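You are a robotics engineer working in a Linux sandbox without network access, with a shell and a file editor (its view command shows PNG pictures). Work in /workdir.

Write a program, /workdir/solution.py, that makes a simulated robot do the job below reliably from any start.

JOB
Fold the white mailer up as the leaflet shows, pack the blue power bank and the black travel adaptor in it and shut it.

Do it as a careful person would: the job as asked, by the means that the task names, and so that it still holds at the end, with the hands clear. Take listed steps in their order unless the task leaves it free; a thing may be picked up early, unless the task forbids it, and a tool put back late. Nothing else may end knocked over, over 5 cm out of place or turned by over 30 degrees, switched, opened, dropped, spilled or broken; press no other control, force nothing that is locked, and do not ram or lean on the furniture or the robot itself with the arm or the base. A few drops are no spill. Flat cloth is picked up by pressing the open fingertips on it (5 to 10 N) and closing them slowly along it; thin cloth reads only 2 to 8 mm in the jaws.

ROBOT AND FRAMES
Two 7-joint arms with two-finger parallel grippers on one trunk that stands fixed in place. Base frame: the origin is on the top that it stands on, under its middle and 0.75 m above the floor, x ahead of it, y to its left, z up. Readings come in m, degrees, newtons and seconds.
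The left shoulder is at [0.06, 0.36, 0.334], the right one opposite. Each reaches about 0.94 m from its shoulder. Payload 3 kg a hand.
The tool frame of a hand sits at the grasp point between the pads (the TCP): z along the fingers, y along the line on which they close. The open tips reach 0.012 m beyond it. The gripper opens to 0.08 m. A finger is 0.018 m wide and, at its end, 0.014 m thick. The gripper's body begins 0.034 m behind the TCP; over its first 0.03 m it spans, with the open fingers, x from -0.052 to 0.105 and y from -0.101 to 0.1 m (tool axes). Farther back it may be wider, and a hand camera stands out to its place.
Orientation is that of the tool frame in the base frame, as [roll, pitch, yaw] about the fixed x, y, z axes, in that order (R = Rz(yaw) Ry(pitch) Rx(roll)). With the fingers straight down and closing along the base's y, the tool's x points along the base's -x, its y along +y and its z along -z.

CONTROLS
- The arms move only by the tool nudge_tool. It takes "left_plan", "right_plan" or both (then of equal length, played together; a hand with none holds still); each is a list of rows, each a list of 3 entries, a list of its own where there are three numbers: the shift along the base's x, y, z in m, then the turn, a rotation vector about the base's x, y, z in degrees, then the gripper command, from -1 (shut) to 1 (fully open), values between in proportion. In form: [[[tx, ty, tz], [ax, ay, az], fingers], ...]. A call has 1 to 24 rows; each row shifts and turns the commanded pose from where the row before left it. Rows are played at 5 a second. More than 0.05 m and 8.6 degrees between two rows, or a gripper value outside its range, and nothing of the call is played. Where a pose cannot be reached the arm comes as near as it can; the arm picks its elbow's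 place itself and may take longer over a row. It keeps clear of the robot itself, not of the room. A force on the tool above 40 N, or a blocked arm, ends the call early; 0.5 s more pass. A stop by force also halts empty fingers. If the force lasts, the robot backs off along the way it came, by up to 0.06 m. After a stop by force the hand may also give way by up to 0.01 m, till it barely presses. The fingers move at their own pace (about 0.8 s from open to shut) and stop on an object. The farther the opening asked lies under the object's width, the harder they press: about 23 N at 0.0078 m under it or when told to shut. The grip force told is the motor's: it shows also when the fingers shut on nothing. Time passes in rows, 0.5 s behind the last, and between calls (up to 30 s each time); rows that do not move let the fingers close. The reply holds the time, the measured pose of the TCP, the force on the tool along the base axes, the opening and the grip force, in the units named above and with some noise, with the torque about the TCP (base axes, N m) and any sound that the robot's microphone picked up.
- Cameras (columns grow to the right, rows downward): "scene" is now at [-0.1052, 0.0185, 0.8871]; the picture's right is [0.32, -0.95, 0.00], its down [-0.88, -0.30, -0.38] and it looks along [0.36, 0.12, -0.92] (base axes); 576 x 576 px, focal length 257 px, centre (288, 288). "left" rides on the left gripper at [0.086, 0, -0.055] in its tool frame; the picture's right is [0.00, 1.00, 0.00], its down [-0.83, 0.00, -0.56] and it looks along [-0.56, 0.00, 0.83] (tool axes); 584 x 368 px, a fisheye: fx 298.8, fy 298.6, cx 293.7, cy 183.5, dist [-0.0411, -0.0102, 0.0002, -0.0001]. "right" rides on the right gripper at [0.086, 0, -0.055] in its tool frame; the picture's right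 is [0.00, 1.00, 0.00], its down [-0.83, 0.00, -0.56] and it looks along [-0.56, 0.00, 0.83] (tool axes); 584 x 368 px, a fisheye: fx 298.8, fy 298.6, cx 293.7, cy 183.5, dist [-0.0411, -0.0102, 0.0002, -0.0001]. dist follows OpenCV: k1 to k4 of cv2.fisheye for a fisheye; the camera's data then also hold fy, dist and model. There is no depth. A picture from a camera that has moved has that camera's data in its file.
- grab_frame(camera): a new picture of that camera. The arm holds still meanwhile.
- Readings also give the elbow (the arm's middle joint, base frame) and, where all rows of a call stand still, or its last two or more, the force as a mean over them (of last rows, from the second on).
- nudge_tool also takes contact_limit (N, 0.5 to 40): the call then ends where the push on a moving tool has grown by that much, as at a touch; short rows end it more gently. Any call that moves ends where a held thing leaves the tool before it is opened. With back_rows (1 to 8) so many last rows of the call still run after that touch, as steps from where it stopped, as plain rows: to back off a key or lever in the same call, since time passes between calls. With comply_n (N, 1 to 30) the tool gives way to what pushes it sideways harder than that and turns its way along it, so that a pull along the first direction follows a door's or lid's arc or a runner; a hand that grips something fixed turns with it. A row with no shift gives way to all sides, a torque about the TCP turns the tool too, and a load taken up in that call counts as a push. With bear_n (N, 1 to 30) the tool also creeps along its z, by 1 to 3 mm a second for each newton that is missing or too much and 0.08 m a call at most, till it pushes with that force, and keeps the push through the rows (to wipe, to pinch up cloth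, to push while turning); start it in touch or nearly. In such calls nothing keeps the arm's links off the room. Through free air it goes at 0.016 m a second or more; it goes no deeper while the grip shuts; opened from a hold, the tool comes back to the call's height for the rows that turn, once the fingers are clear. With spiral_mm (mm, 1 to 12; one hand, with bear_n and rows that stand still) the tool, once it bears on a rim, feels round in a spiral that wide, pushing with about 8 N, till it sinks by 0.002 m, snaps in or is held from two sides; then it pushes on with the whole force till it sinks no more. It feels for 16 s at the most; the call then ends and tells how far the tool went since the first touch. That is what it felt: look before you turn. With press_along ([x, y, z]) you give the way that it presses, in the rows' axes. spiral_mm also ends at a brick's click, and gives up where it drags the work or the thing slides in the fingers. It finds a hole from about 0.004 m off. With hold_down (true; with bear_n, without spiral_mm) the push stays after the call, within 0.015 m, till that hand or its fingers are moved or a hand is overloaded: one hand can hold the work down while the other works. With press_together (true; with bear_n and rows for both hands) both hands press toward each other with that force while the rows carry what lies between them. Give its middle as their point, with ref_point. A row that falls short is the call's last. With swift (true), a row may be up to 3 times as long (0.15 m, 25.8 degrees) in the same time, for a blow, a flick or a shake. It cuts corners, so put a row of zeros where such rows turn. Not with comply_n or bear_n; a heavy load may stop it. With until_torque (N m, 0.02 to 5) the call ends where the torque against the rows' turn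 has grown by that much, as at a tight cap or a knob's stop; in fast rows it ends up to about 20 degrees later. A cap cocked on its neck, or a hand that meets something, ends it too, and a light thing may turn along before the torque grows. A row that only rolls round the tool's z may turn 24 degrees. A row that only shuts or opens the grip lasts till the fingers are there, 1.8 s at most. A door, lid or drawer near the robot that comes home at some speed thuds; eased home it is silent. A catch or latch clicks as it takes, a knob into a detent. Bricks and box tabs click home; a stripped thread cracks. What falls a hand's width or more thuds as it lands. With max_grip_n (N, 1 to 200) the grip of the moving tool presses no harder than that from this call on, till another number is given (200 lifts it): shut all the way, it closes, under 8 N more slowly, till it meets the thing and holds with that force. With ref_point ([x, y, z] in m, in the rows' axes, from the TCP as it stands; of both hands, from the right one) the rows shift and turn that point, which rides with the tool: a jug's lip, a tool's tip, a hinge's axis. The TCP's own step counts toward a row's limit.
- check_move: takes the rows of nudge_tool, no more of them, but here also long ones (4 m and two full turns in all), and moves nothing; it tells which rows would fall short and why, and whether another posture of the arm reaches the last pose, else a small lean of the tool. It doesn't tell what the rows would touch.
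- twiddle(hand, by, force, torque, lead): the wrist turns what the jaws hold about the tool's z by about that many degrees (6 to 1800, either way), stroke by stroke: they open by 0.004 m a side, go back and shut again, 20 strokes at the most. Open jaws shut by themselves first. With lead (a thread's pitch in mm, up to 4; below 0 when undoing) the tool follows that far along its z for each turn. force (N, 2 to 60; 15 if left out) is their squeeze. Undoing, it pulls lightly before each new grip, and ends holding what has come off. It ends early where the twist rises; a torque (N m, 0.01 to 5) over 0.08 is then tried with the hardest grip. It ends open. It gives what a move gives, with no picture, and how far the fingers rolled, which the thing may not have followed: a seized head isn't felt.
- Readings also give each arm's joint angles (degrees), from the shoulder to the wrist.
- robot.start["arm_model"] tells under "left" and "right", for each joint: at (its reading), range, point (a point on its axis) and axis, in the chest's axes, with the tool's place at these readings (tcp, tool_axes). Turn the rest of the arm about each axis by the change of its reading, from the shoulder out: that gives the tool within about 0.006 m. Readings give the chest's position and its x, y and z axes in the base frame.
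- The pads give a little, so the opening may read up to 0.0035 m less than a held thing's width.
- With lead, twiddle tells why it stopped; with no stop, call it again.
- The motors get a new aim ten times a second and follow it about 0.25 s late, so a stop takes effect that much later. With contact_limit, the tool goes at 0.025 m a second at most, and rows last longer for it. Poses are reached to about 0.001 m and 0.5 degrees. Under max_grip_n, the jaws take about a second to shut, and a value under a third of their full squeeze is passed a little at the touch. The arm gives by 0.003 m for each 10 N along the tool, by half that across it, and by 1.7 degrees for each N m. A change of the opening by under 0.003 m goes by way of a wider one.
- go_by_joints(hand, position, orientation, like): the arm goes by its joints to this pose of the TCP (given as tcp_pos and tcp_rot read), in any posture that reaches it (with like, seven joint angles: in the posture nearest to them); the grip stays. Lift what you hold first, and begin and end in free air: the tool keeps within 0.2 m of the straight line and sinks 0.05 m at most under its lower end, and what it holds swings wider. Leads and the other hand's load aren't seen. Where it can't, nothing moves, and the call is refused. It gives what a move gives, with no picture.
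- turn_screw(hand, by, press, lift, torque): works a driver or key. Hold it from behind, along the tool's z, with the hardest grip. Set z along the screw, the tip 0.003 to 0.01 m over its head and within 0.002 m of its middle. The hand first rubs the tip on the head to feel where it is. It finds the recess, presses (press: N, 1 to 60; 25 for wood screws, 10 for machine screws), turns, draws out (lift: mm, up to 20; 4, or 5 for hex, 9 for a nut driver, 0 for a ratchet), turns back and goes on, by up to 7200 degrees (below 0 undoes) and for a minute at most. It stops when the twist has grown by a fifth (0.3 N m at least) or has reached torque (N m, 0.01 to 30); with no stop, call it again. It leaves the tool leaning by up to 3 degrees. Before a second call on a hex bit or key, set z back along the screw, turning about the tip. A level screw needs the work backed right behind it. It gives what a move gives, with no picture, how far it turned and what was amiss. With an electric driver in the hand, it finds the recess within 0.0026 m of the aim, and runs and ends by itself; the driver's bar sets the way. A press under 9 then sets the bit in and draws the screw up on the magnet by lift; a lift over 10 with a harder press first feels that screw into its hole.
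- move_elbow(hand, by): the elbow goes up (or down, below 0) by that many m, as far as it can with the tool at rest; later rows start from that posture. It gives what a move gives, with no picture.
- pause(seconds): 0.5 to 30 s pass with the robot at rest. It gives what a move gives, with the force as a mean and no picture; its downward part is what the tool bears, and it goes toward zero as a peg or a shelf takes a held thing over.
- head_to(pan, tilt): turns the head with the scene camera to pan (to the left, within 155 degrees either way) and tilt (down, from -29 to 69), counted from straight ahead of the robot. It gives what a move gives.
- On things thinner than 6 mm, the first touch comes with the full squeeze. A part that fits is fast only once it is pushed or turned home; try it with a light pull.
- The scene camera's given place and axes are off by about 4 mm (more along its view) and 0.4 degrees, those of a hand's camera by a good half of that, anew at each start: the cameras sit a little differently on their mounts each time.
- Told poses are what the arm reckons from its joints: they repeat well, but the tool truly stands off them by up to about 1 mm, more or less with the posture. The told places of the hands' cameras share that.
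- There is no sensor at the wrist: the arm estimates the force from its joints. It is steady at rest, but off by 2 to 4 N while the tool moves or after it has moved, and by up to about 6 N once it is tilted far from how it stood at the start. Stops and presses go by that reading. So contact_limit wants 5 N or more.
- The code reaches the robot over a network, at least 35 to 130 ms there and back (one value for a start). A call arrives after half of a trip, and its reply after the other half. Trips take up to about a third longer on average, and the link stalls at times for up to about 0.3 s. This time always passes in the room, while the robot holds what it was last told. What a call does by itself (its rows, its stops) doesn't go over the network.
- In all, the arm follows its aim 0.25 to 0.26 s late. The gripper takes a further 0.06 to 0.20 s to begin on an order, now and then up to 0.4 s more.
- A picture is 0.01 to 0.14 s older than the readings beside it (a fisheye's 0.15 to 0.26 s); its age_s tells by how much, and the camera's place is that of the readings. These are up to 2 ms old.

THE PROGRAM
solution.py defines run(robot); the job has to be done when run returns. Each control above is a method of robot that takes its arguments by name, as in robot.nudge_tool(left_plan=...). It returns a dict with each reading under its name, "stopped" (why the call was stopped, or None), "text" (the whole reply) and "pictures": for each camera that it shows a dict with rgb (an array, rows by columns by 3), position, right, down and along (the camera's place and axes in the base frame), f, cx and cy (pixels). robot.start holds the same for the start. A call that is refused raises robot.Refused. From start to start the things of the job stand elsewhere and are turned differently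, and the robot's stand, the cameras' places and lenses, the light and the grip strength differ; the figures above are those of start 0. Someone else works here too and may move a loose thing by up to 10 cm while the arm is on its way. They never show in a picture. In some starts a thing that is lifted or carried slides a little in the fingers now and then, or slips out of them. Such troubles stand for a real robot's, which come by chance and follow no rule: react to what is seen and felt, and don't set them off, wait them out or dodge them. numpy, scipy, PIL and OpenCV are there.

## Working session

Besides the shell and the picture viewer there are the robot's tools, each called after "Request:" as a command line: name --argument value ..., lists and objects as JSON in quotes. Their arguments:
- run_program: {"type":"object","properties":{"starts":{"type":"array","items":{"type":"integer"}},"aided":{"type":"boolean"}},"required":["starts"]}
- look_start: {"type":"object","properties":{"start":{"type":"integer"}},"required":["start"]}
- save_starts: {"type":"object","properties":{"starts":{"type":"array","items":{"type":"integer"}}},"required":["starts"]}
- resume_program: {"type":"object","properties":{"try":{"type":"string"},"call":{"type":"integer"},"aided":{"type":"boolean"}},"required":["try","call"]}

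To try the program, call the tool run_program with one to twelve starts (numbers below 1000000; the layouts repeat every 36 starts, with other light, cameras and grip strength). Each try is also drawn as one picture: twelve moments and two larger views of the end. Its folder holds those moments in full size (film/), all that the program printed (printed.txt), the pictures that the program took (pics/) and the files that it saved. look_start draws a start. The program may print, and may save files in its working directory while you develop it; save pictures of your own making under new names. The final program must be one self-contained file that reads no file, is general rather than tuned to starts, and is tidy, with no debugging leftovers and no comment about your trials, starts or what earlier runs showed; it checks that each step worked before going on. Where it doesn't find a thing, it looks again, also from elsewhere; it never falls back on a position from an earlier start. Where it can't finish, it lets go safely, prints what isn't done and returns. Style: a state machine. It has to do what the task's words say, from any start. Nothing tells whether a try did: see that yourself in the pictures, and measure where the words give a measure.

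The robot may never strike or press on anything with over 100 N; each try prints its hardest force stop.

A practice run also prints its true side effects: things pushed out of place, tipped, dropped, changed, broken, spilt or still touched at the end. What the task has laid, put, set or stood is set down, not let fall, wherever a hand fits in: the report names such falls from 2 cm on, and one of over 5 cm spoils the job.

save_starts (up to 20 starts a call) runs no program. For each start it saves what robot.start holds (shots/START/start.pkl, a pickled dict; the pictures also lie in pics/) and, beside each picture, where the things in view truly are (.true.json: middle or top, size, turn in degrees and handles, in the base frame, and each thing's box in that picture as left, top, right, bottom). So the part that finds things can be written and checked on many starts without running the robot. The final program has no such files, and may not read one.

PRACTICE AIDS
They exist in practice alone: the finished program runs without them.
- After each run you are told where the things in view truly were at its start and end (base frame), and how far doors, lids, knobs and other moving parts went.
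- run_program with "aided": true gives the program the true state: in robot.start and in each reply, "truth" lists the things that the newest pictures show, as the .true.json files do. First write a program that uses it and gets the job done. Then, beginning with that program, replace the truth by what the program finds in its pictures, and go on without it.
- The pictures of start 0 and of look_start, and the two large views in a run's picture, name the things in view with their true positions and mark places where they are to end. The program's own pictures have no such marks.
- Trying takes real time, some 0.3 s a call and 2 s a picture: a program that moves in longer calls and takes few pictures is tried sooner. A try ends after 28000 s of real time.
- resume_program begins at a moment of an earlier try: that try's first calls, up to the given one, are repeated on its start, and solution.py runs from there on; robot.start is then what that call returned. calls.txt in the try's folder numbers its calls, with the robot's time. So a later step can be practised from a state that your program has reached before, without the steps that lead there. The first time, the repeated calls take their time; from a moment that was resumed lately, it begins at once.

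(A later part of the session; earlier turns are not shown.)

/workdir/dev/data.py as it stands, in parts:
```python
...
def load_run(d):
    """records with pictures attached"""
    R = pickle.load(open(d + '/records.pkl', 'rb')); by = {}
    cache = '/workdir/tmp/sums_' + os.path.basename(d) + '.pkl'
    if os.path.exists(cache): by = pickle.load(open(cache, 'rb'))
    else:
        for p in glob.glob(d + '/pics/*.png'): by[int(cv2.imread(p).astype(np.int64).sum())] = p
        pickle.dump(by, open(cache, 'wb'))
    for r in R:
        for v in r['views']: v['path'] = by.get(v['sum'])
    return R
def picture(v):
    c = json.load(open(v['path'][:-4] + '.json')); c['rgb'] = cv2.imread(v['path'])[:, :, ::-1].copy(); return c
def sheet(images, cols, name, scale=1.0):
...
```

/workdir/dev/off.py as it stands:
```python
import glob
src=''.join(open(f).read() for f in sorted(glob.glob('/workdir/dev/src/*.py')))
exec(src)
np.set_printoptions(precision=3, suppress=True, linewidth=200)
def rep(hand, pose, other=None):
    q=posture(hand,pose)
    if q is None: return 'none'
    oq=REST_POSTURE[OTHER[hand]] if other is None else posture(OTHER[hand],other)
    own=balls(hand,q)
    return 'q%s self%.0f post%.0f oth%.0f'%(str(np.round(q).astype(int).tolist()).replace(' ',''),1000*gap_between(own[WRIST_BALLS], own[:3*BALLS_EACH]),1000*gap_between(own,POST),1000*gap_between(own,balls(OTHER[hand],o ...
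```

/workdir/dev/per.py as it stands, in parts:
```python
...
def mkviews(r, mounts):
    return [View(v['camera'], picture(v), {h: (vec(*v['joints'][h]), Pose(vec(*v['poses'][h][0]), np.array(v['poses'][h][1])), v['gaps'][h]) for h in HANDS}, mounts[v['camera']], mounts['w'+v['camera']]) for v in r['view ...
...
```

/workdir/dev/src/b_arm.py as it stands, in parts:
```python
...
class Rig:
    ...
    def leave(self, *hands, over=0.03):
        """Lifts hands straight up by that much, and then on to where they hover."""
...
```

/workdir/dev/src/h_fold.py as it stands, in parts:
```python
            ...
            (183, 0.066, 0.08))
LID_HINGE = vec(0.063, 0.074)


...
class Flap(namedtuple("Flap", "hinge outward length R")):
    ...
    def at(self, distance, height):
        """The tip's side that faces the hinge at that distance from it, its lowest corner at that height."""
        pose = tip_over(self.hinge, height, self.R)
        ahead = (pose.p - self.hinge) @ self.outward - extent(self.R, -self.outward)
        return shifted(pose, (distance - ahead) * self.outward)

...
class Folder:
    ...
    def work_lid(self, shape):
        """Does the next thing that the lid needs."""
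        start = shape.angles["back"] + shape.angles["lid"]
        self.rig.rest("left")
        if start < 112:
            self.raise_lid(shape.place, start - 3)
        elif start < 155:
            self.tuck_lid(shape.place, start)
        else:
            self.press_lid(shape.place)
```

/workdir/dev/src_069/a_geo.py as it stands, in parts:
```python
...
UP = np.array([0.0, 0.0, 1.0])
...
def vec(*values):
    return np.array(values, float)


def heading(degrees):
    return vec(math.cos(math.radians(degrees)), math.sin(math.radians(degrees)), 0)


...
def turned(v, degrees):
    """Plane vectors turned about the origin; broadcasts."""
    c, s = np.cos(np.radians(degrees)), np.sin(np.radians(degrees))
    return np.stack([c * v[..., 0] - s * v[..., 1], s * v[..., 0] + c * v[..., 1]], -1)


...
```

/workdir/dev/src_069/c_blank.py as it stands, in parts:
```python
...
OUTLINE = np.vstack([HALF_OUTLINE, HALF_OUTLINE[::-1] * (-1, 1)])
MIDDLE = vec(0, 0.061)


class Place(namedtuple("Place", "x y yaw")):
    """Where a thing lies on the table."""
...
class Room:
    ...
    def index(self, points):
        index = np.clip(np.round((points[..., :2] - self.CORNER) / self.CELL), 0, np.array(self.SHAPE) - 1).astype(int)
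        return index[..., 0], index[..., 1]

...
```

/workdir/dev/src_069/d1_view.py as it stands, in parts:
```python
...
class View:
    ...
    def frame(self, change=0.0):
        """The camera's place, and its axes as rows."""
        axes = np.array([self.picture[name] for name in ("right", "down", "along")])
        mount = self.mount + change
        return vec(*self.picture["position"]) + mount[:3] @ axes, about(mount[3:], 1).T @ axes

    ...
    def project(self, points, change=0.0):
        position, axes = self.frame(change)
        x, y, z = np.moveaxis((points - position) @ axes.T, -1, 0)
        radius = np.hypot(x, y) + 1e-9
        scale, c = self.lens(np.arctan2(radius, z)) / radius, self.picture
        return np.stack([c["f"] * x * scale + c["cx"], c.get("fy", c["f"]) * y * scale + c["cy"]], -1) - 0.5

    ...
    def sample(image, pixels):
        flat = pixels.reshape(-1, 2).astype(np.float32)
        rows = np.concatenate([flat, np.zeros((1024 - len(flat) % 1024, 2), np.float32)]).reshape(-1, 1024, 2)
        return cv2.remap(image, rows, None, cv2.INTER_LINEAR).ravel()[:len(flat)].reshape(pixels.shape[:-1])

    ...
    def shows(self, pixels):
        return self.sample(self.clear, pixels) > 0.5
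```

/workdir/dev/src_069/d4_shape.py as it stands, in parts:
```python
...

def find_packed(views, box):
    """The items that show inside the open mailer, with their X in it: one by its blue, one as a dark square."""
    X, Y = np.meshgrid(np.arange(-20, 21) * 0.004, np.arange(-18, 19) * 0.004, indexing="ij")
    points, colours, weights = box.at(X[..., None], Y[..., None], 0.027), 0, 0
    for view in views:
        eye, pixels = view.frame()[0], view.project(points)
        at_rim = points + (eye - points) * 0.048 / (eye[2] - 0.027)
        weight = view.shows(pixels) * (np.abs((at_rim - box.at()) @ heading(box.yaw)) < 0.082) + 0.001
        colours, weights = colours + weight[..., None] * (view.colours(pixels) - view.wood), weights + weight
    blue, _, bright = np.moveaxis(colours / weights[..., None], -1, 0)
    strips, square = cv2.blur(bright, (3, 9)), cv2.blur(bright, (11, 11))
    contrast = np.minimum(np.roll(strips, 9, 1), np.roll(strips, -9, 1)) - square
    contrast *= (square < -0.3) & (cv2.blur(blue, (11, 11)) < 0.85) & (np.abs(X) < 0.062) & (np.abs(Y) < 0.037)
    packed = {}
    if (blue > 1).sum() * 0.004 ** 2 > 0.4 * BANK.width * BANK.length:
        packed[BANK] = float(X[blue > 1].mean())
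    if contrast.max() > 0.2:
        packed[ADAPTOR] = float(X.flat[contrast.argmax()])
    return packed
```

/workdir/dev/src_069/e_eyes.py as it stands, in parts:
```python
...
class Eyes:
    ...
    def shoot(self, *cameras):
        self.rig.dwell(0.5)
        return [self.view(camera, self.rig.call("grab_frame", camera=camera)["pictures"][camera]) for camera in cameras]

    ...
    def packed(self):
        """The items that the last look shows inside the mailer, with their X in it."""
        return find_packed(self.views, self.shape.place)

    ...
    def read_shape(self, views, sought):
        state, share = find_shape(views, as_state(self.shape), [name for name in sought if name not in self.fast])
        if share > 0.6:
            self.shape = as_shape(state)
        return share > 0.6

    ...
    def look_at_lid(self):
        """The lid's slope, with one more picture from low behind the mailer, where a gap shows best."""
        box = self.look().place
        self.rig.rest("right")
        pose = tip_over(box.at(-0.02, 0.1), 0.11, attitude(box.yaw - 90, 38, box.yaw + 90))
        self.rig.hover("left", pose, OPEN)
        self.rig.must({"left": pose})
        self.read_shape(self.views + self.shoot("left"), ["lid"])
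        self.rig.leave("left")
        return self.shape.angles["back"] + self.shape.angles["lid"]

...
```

View /workdir/tmp/a.png

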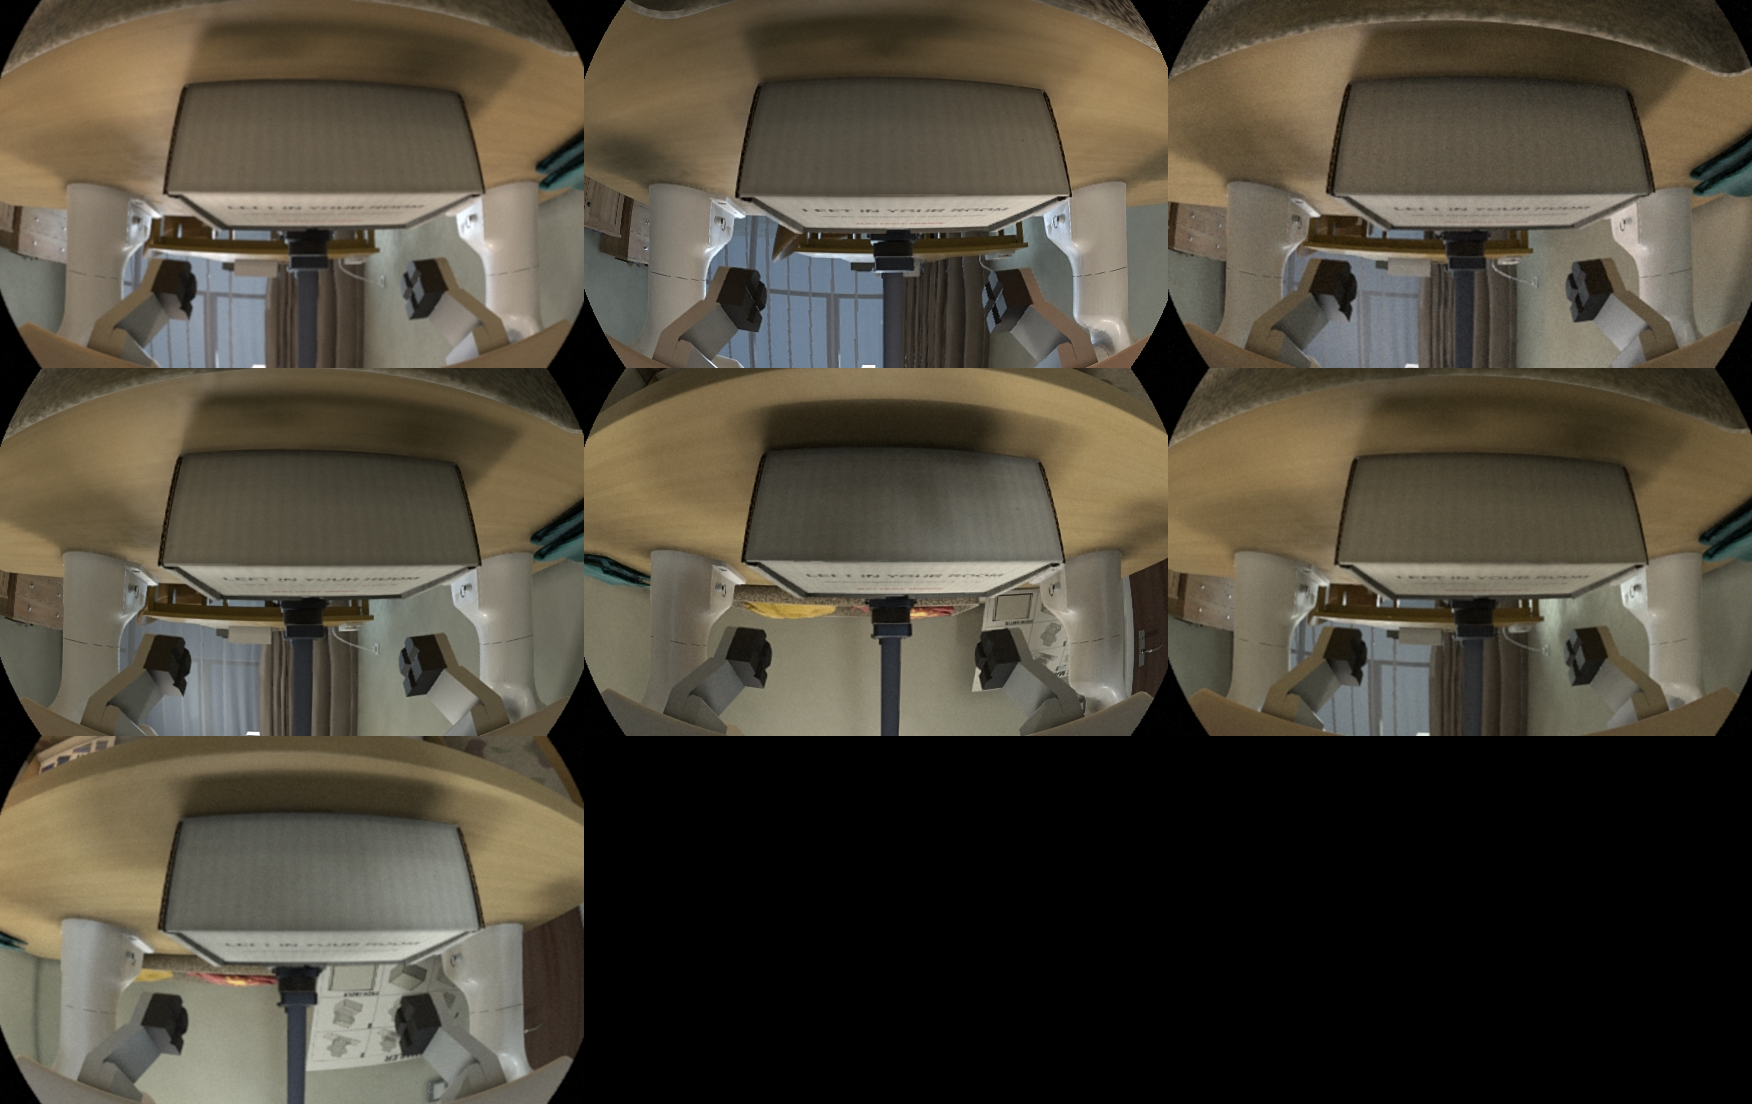

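```bash
cd /workdir; cat > tmp/p2.py <<'E'
exec(open('/workdir/dev/per.py').read())
for run in ['071_start3']+['069_start%d'%k for k in (37,39,45,62,63,65)]:
    R=[r for r in load_run('runs/'+run) if r['kind']=='shape' and len(r['views'])==4]
    for r in R[:2]:
        V=mkviews(r,r['mounts']); box=Place(*r['before'][:3]); view=V[3]
        slopes=np.arange(190,165,-1.0); Y,z=(LID_HINGE+0.12*turned(vec(1,0),slopes)).T
        pts=box.at(np.linspace(-0.065,0.065,14)[:,None,None],Y[:,None],0)+z[:,None]*UP
        b=np.median(view.sample(view.brightness,view.project(pts)),0)
        print(run,' '.join('%3.0f'%(100*(x-b[0])) for x in b))
E
python3 tmp/p2.py
cat > tmp/p3.py <<'E'
exec(open('/workdir/dev/per.py').read())
ims=[]
def maps(views, box):
    X, Y = np.meshgrid(np.arange(-20, 21) * 0.004, np.arange(-18, 19) * 0.004, indexing="ij")
    points, colours, weights = box.at(X[..., None], Y[..., None], 0.027), 0, 0
    out=[]
    for view in views:
        eye, pixels = view.frame()[0], view.project(points)
        at_rim = points + (eye - points) * 0.048 / (eye[2] - 0.027)
        weight = view.shows(pixels) * (np.abs((at_rim - box.at()) @ heading(box.yaw)) < 0.082) + 0.001
        colours, weights = colours + weight[..., None] * (view.colours(pixels) - view.wood), weights + weight
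    return colours/weights[...,None]
for run in ['069_start%d'%k for k in (36,37,39,45,62,63,65)]:
    R=[r for r in load_run('runs/'+run) if r['kind']=='shape' and r['state']=='pack']
    for r in R:
        V=mkviews(r,r['mounts']); box=Place(*r['box'])
        tr={k[:4]:np.round(turned(vec(*t['centre'][:2])-r['box'][:2],-r['box'][2]),3).tolist() for k,t in r['things'].items()}
        print(run,r['n'],{k.name[:4]:round(v,3) for k,v in find_packed(V,box).items()},tr)
        if run[-2:] in ('36','62','65','39'):
            row=[]
            for v in V[1:]:
                c=v.project(box.at(0,0,0.05)).astype(int); im=np.pad(v.picture['rgb'],((100,100),(100,100),(0,0)))[c[1]+100-95:c[1]+100+95,c[0]+100-80:c[0]+100+80]; row.append(im)
            m=maps(V,box); row.append(cv2.resize(np.dstack([np.clip(128+100*m[...,2],0,255)]*3),(148,190),interpolation=cv2.INTER_NEAREST).astype(np.uint8))
            ims.append(np.hstack(row))
sheet(ims,3,'a')
E
python3 tmp/p3.py
```

```text
071_start3   0  -2   6   1   3   4   2   6 -10 -74 -76 -40 -40 -40 -56 -82 -116 -122 -122 -97 -81 -50 -33 -21 -32
071_start3   0   1   7   1   3   5   2   5  -8 -74 -73 -26 -36 -30 -28 -71 -110 -114 -116 -102 -88 -63 -42 -20 -24
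069_start37   0 -13   2   2   3   7   2   5  -7 -86 -89 -133 -148 -136 -142 -149 -154 -141 -119 -97 -64 -70 -78 -103 -121
069_start37   0  -4   8   9  11  12   7  14 -13 -77 -78 -133 -145 -126 -130 -138 -142 -142 -114 -102 -64 -62 -67 -83 -110
069_start39   0 -13  -8  -3  -8  -2  -2  -2  -3 -62 -98 -90 -99 -108 -107 -116 -129 -136 -142 -109 -91 -49 -29 -34 -32
069_start39   0 -14  -6  -2  -6  -2  -2  -2  -3 -56 -100 -97 -108 -112 -110 -112 -124 -132 -133 -111 -96 -61 -28 -31 -35
069_start45   0 -11 -11  -4  -7  -5  -5  -4 -16 -101 -118 -114 -124 -125 -130 -137 -140 -133 -106 -98 -43 -24 -35 -35 -31
069_start45   0 -12  -4  -4  -5  -4  -7  -1 -34 -126 -89 -90 -93 -106 -127 -139 -145 -135 -103 -86 -39 -31 -31 -30 -27
069_start62   0  -6   1  -1   0   4   3   6   3 -58 -74 -68 -64 -53 -39 -75 -57 -52 -51 -38 -37 -36 -35 -33 -33
069_start62   0  -9  -0  -1  -2   4   4   4   2 -51 -70 -78 -64 -53 -64 -85 -57 -57 -52 -42 -38 -35 -35 -34 -34
069_start63   0   1   7   3   5   5   4   7 -27 -81 -74 -62 -68 -69 -89 -97 -103 -107 -98 -84 -71 -40 -27 -32 -31
069_start63   0  -5   3  -3  -1   1  -1   2 -24 -76 -71 -50 -61 -64 -84 -99 -109 -118 -117 -94 -80 -52 -39 -38 -39
069_start65   0  -9  -6   0  -1   1   3   5   3 -37 -69 -52 -43 -38 -38 -52 -45 -21 -14 -11 -16 -18 -19 -25 -24
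069_start65   0 -12  -9  -1  -2  -0   1   1   4 -28 -64 -63 -54 -45 -39 -50 -46 -27 -18  -9 -21 -23 -15 -21 -27
069_start36 557 {'blue': -0.027, 'blac': -0.06} {'blue': [-0.026, 0.006], 'blac': [-0.601, 0.032]}
069_start36 581 {'blue': -0.026, 'blac': -0.06} {'blue': [-0.026, 0.006], 'blac': [0.029, 0.006]}
069_start37 736 {'blue': -0.026} {'blue': [-0.026, 0.008], 'blac': [0.566, -0.053]}
069_start37 760 {'blue': -0.026} {'blue': [-0.026, 0.008], 'blac': [0.641, 0.245]}
069_start37 784 {'blue': -0.024, 'blac': 0.032} {'blue': [-0.027, 0.008], 'blac': [0.029, 0.008]}
069_start39 585 {} {'blue': [-0.723, -0.1], 'blac': [0.437, 0.26]}
069_start39 609 {'blue': -0.028} {'blue': [-0.026, 0.007], 'blac': [0.438, 0.26]}
069_start39 632 {'blue': -0.026, 'blac': 0.032} {'blue': [-0.026, 0.007], 'blac': [0.03, 0.007]}
069_start45 587 {} {'blue': [-0.618, 0.058], 'blac': [-0.737, -0.183]}
069_start45 611 {'blue': -0.024} {'blue': [-0.025, 0.007], 'blac': [-0.737, -0.184]}
069_start45 636 {'blue': -0.023, 'blac': 0.032} {'blue': [-0.026, 0.007], 'blac': [0.03, 0.007]}
069_start62 663 {'blue': -0.028, 'blac': -0.06} {'blue': [-0.027, 0.007], 'blac': [-0.641, 0.036]}
069_start62 688 {'blue': -0.027, 'blac': -0.06} {'blue': [-0.027, 0.007], 'blac': [0.029, 0.006]}
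069_start63 570 {} {'blue': [-0.72, -0.099], 'blac': [-0.62, 0.06]}
069_start63 594 {'blue': -0.026} {'blue': [-0.025, 0.007], 'blac': [-0.62, 0.06]}
069_start63 619 {'blue': -0.026, 'blac': 0.032} {'blue': [-0.027, 0.007], 'blac': [0.03, 0.009]}
069_start65 575 {'blue': -0.027, 'blac': -0.06} {'blue': [-0.027, 0.006], 'blac': [-0.662, -0.093]}
069_start65 598 {'blue': -0.027, 'blac': -0.06} {'blue': [-0.027, 0.006], 'blac': [-0.721, -0.1]}
069_start65 622 {'blue': -0.027, 'blac': -0.06} {'blue': [-0.027, 0.006], 'blac': [0.03, 0.005]}
```

View /workdir/tmp/a.png

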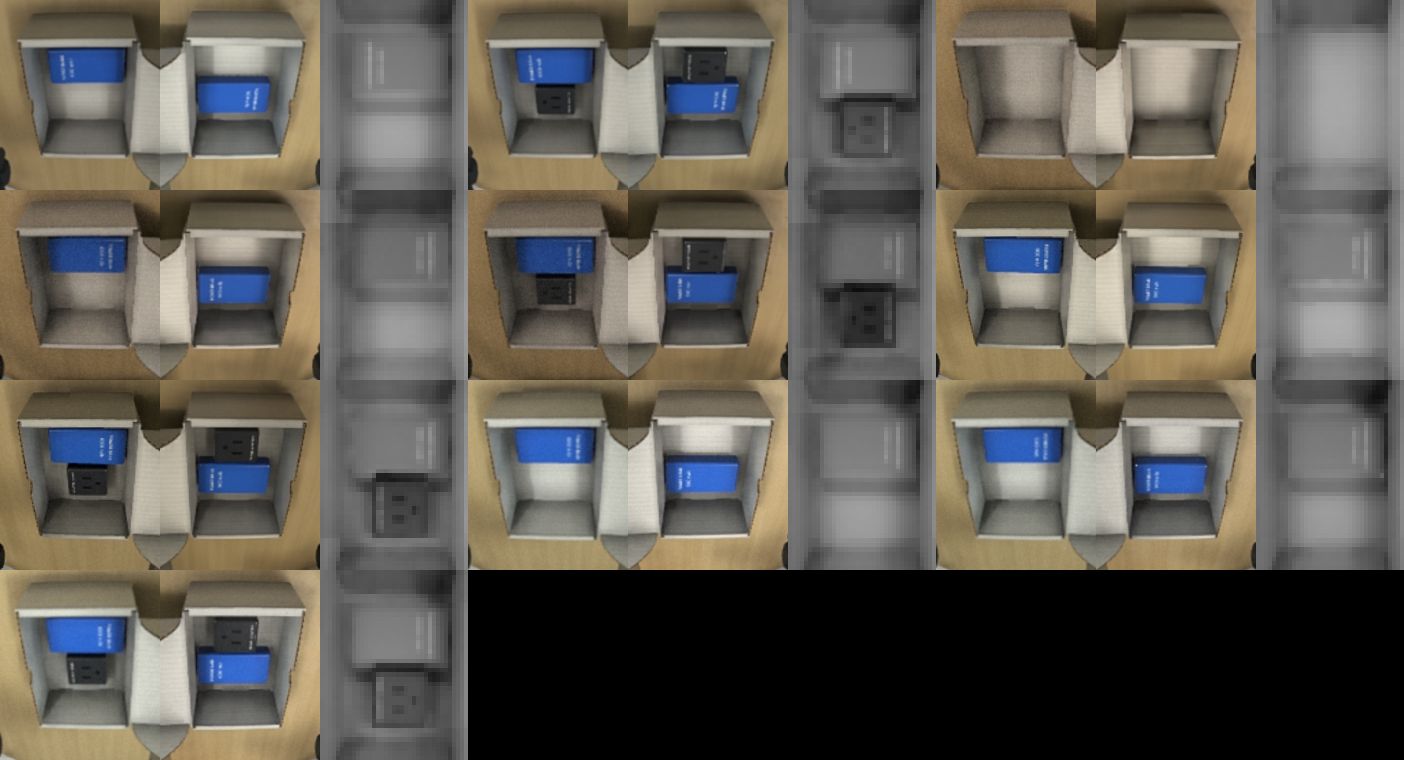

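```bash
cd /workdir; python3 - <<'E'
s=open('dev/src/d4_shape.py').read()
old=s[s.index("    strips, square = cv2.blur"):s.index("    packed = {}")]
new='''    strips, square = cv2.blur(bright, (3, 9)), cv2.blur(bright, (11, 9))
    contrast = np.minimum(np.roll(strips, 9, 1), np.roll(strips, -9, 1)) - square
    contrast *= (square < -0.25) & (cv2.blur(1.0 * (blue > 1), (11, 9)) < 0.08) & (np.abs(X) < 0.058) & (np.abs(Y) < 0.037)
'''
s=s.replace(old,new)
s+='''

def find_lid(view, box):
    """The slope of a lid that is nearly shut. Seen from low behind the mailer, its bright face ends at its front crease."""
    slopes = np.arange(188, 150, -1.0)
    Y, z = (LID_HINGE + 0.12 * turned(vec(1, 0), slopes)).T[..., None]
    points = box.at(np.linspace(-0.065, 0.065, 14)[:, None, None], Y) + z * UP
    bright = np.median(view.sample(view.brightness, view.project(points)), 0)
    return slopes[np.r_[bright < bright[:4].max() - 0.22, True].argmax() - 1]
'''
open('dev/src/d4_shape.py','w').write(s)
s=open('dev/src/h_fold.py').read()
s=s.replace("LID_HINGE = vec(0.063, 0.074)\n","")
s=s.replace("if start < 112:","if start < 105:")
open('dev/src/h_fold.py','w').write(s)
s=open('dev/src/c_blank.py').read()
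s=s.replace("MIDDLE = vec(0, 0.061)\n","MIDDLE = vec(0, 0.061)\nLID_HINGE = vec(0.063, 0.074)  # Y and height, once the walls stand.\n")
open('dev/src/c_blank.py','w').write(s)
s=open('dev/src/e_eyes.py').read()
s=s.replace('''        return find_packed(self.views, self.shape.place)''','''        return {item: X for item, X in find_packed(self.views, self.shape.place).items() if item not in self.places}''')
s=s.replace('''        self.read_shape(self.views + self.shoot("left"), ["lid"])
        self.rig.leave("left")
        return self.shape.angles["back"] + self.shape.angles["lid"]''','''        slope = find_lid(self.shoot("left")[0], box)
        self.rig.leave("left")
        return slope''')
open('dev/src/e_eyes.py','w').write(s)
E
cat > tmp/p3.py <<'E'
exec(open('/workdir/dev/per.py').read())
import inspect
code=src[src.index('def find_packed'):src.index('def find_lid')].replace('    return packed','    return packed, contrast.max(), square.flat[contrast.argmax()]'); exec(code)
for d in sorted(glob.glob('runs/06[0-9]_*'))+['runs/071_start3']:
    if not os.path.exists(d+'/records.pkl'): continue
    for r in load_run(d):
        if r['kind']=='shape' and 'mounts' in r and (r['state']=='pack' or len(r['views'])==4 or r['state']=='lid' and r['ang']['L']<-60):
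            V=mkviews(r,r['mounts']); box=Place(*r['box'])
            if len(V)==4: print(d[5:],find_lid(V[3],Place(*r['before'][:3])),end=';'); continue
            tr={k[:4]:np.round(turned(vec(*t['centre'][:2])-r['box'][:2],-r['box'][2]),3).tolist() for k,t in r['things'].items()}
            p,c,sq=find_packed(V,box); print('\n',d[5:],r['n'],{k.name[:4]:round(v,3) for k,v in p.items()},'%.2f %.2f'%(c,sq),{k:v for k,v in tr.items() if abs(v[0])<0.1},end='')
E
python3 tmp/p3.py
```

```text
 068_start3 616 {} -0.00 -0.29 {}
 068_start3 639 {} -0.00 -0.27 {}
 068_start3 678 {'blue': -0.027} -0.00 -0.34 {'blue': [-0.026, 0.004]}
 068_start3 693 {'blue': -0.028} -0.00 -0.34 {'blue': [-0.026, 0.004]}
 068_start3 724 {'blue': -0.026, 'blac': 0.036} 0.42 -0.75 {'blue': [-0.026, 0.005], 'blac': [0.03, 0.006]}
 069_start36 557 {'blue': -0.027} -0.00 -0.25 {'blue': [-0.026, 0.006]}
 069_start36 581 {'blue': -0.026} 0.14 -0.53 {'blue': [-0.026, 0.006], 'blac': [0.029, 0.006]}
 069_start37 736 {'blue': -0.026} -0.00 -0.19 {'blue': [-0.026, 0.008]}
 069_start37 760 {'blue': -0.026} -0.00 -0.16 {'blue': [-0.026, 0.008]}
 069_start37 784 {'blue': -0.024, 'blac': 0.036} 0.42 -0.84 {'blue': [-0.027, 0.008], 'blac': [0.029, 0.008]}069_start37 182.0;069_start37 183.0;069_start37 182.0;069_start37 182.0;069_start37 182.0;069_start37 182.0;069_start37 183.0;069_start37 183.0;
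 069_start39 585 {'blac': -0.056} 0.21 -0.27 {}
 069_start39 609 {'blue': -0.028} -0.00 -0.22 {'blue': [-0.026, 0.007]}
 069_start39 632 {'blue': -0.026, 'blac': 0.036} 0.29 -0.83 {'blue': [-0.026, 0.007], 'blac': [0.03, 0.007]}069_start39 182.0;069_start39 182.0;069_start39 182.0;069_start39 182.0;069_start39 182.0;069_start39 182.0;069_start39 182.0;
 069_start45 587 {} 0.17 -0.29 {}
 069_start45 611 {'blue': -0.024} -0.00 -0.42 {'blue': [-0.025, 0.007]}
 069_start45 636 {'blue': -0.023, 'blac': 0.036} 0.40 -0.82 {'blue': [-0.026, 0.007], 'blac': [0.03, 0.007]}069_start45 182.0;069_start45 183.0;069_start45 183.0;069_start45 183.0;069_start45 183.0;069_start45 183.0;069_start45 183.0;069_start45 183.0;
 069_start62 663 {'blue': -0.028} -0.00 -0.19 {'blue': [-0.027, 0.007]}
 069_start62 688 {'blue': -0.027, 'blac': 0.036} 0.22 -0.58 {'blue': [-0.027, 0.007], 'blac': [0.029, 0.006]}069_start62 182.0;069_start62 182.0;069_start62 182.0;069_start62 182.0;069_start62 182.0;069_start62 182.0;069_start62 182.0;069_start62 182.0;
 069_start63 570 {} 0.00 -0.26 {}
 069_start63 594 {'blue': -0.026} 0.00 -0.34 {'blue': [-0.025, 0.007]}
 069_start63 619 {'blue': -0.026, 'blac': 0.036} 0.50 -0.78 {'blue': [-0.027, 0.007], 'blac': [0.03, 0.009]}069_start63 183.0;069_start63 183.0;069_start63 183.0;069_start63 182.0;069_start63 183.0;069_start63 182.0;069_start63 183.0;069_start63 183.0;
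 069_start65 575 {'blue': -0.027} -0.00 -0.26 {'blue': [-0.027, 0.006]}
 069_start65 598 {'blue': -0.027} -0.00 -0.33 {'blue': [-0.027, 0.006]}
 069_start65 622 {'blue': -0.027} 0.20 -0.61 {'blue': [-0.027, 0.006], 'blac': [0.03, 0.005]}069_start65 182.0;069_start65 182.0;069_start65 182.0;069_start65 182.0;069_start65 182.0;069_start65 182.0;069_start65 182.0;
 071_start3 731 {'blue': -0.026, 'blac': 0.036} 0.42 -0.73 {'blue': [-0.026, 0.005], 'blac': [0.03, 0.006]}071_start3 182.0;071_start3 182.0;071_start3 182.0;071_start3 182.0;071_start3 182.0;071_start3 182.0;071_start3 182.0;071_start3 182.0;
```

```bash
cd /workdir; cat > tmp/p3.py <<'E'
exec(open('/workdir/dev/per.py').read())
def maps(views, box):
    X, Y = np.meshgrid(np.arange(-20, 21) * 0.004, np.arange(-18, 19) * 0.004, indexing="ij")
    points, colours, weights = box.at(X[..., None], Y[..., None], 0.027), 0, 0
    out=[]
    for view in views:
        eye, pixels = view.frame()[0], view.project(points)
        at_rim = points + (eye - points) * 0.048 / (eye[2] - 0.027)
        weight = view.shows(pixels) * (np.abs((at_rim - box.at()) @ heading(box.yaw)) < 0.082) + 0.001
        out.append((view.colours(pixels) - view.wood, weight))
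    return X,Y,out
ims=[]
for d in sorted(glob.glob('runs/06[0-9]_*')):
    if not os.path.exists(d+'/records.pkl'): continue
    for r in load_run(d):
        if r['kind']=='shape' and 'mounts' in r and (r['state']=='pack'):
            V=mkviews(r,r['mounts']); box=Place(*r['box'])
            tr={k[:4]:np.round(turned(vec(*t['centre'][:2])-r['box'][:2],-r['box'][2]),3).tolist() for k,t in r['things'].items()}
            X,Y,o=maps(V,box); C=sum(c*w[...,None] for c,w in o)/sum(w for c,w in o)[...,None]; blue,_,bright=np.moveaxis(C,-1,0)
            ok=(cv2.blur(1.0*(blue>1),(9,9))<0.05)&(np.abs(X)<0.05)&(np.abs(Y)<0.03)
            sq=np.where(ok,cv2.blur(bright,(9,9)),9); k=sq.argmin()
            tex=cv2.blur(np.abs(bright-cv2.blur(bright,(3,3))),(9,9))
            print(d[5:],r['n'],'%.2f at %.3f %.3f tex %.3f %.3f'%(sq.min(),X.flat[k],Y.flat[k],tex.flat[k],(tex*ok).max()),{k:v for k,v in tr.items() if abs(v[0])<0.1})
            ims.append(np.hstack([cv2.resize(np.clip((128+100*c[...,2])*(0.3+0.7*(w>0.5)),0,255),None,fx=3,fy=3,interpolation=cv2.INTER_NEAREST) for c,w in o]))
sheet(ims,4,'a')
E
python3 tmp/p3.py
```

```text
068_start3 616 -0.05 at -0.048 -0.028 tex 0.016 0.022 {}
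068_start3 639 -0.06 at -0.048 -0.028 tex 0.014 0.020 {}
068_start3 678 -0.06 at 0.016 -0.028 tex 0.019 0.020 {'blue': [-0.026, 0.004]}
068_start3 693 -0.06 at 0.016 -0.028 tex 0.016 0.024 {'blue': [-0.026, 0.004]}
068_start3 724 -0.81 at 0.020 0.012 tex 0.049 0.076 {'blue': [-0.026, 0.005], 'blac': [0.03, 0.006]}
069_start36 557 0.00 at 0.016 0.028 tex 0.021 0.024 {'blue': [-0.026, 0.006]}
069_start36 581 -0.62 at 0.020 -0.008 tex 0.063 0.071 {'blue': [-0.026, 0.006], 'blac': [0.029, 0.006]}
069_start37 736 -0.02 at 0.016 -0.028 tex 0.022 0.030 {'blue': [-0.026, 0.008]}
069_start37 760 -0.02 at 0.016 -0.028 tex 0.021 0.031 {'blue': [-0.026, 0.008]}
069_start37 784 -0.86 at 0.024 0.008 tex 0.039 0.101 {'blue': [-0.027, 0.008], 'blac': [0.029, 0.008]}
069_start39 585 -0.14 at -0.048 -0.028 tex 0.014 0.023 {}
069_start39 609 -0.15 at 0.016 -0.028 tex 0.020 0.024 {'blue': [-0.026, 0.007]}
069_start39 632 -0.88 at 0.020 0.004 tex 0.047 0.092 {'blue': [-0.026, 0.007], 'blac': [0.03, 0.007]}
069_start45 587 -0.20 at -0.048 -0.028 tex 0.012 0.017 {}
069_start45 611 -0.13 at 0.020 -0.028 tex 0.019 0.023 {'blue': [-0.025, 0.007]}
069_start45 636 -0.83 at 0.024 0.004 tex 0.023 0.092 {'blue': [-0.026, 0.007], 'blac': [0.03, 0.007]}
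069_start62 663 0.12 at 0.048 -0.028 tex 0.018 0.032 {'blue': [-0.027, 0.007]}
069_start62 688 -0.69 at 0.020 0.016 tex 0.052 0.093 {'blue': [-0.027, 0.007], 'blac': [0.029, 0.006]}
069_start63 570 -0.08 at -0.048 -0.028 tex 0.013 0.016 {}
069_start63 594 -0.10 at 0.016 -0.028 tex 0.015 0.021 {'blue': [-0.025, 0.007]}
069_start63 619 -0.87 at 0.020 0.016 tex 0.041 0.075 {'blue': [-0.027, 0.007], 'blac': [0.03, 0.009]}
069_start65 575 -0.08 at 0.016 0.028 tex 0.020 0.025 {'blue': [-0.027, 0.006]}
069_start65 598 -0.12 at 0.016 0.028 tex 0.020 0.022 {'blue': [-0.027, 0.006]}
069_start65 622 -0.62 at 0.020 0.028 tex 0.041 0.092 {'blue': [-0.027, 0.006], 'blac': [0.03, 0.005]}
```

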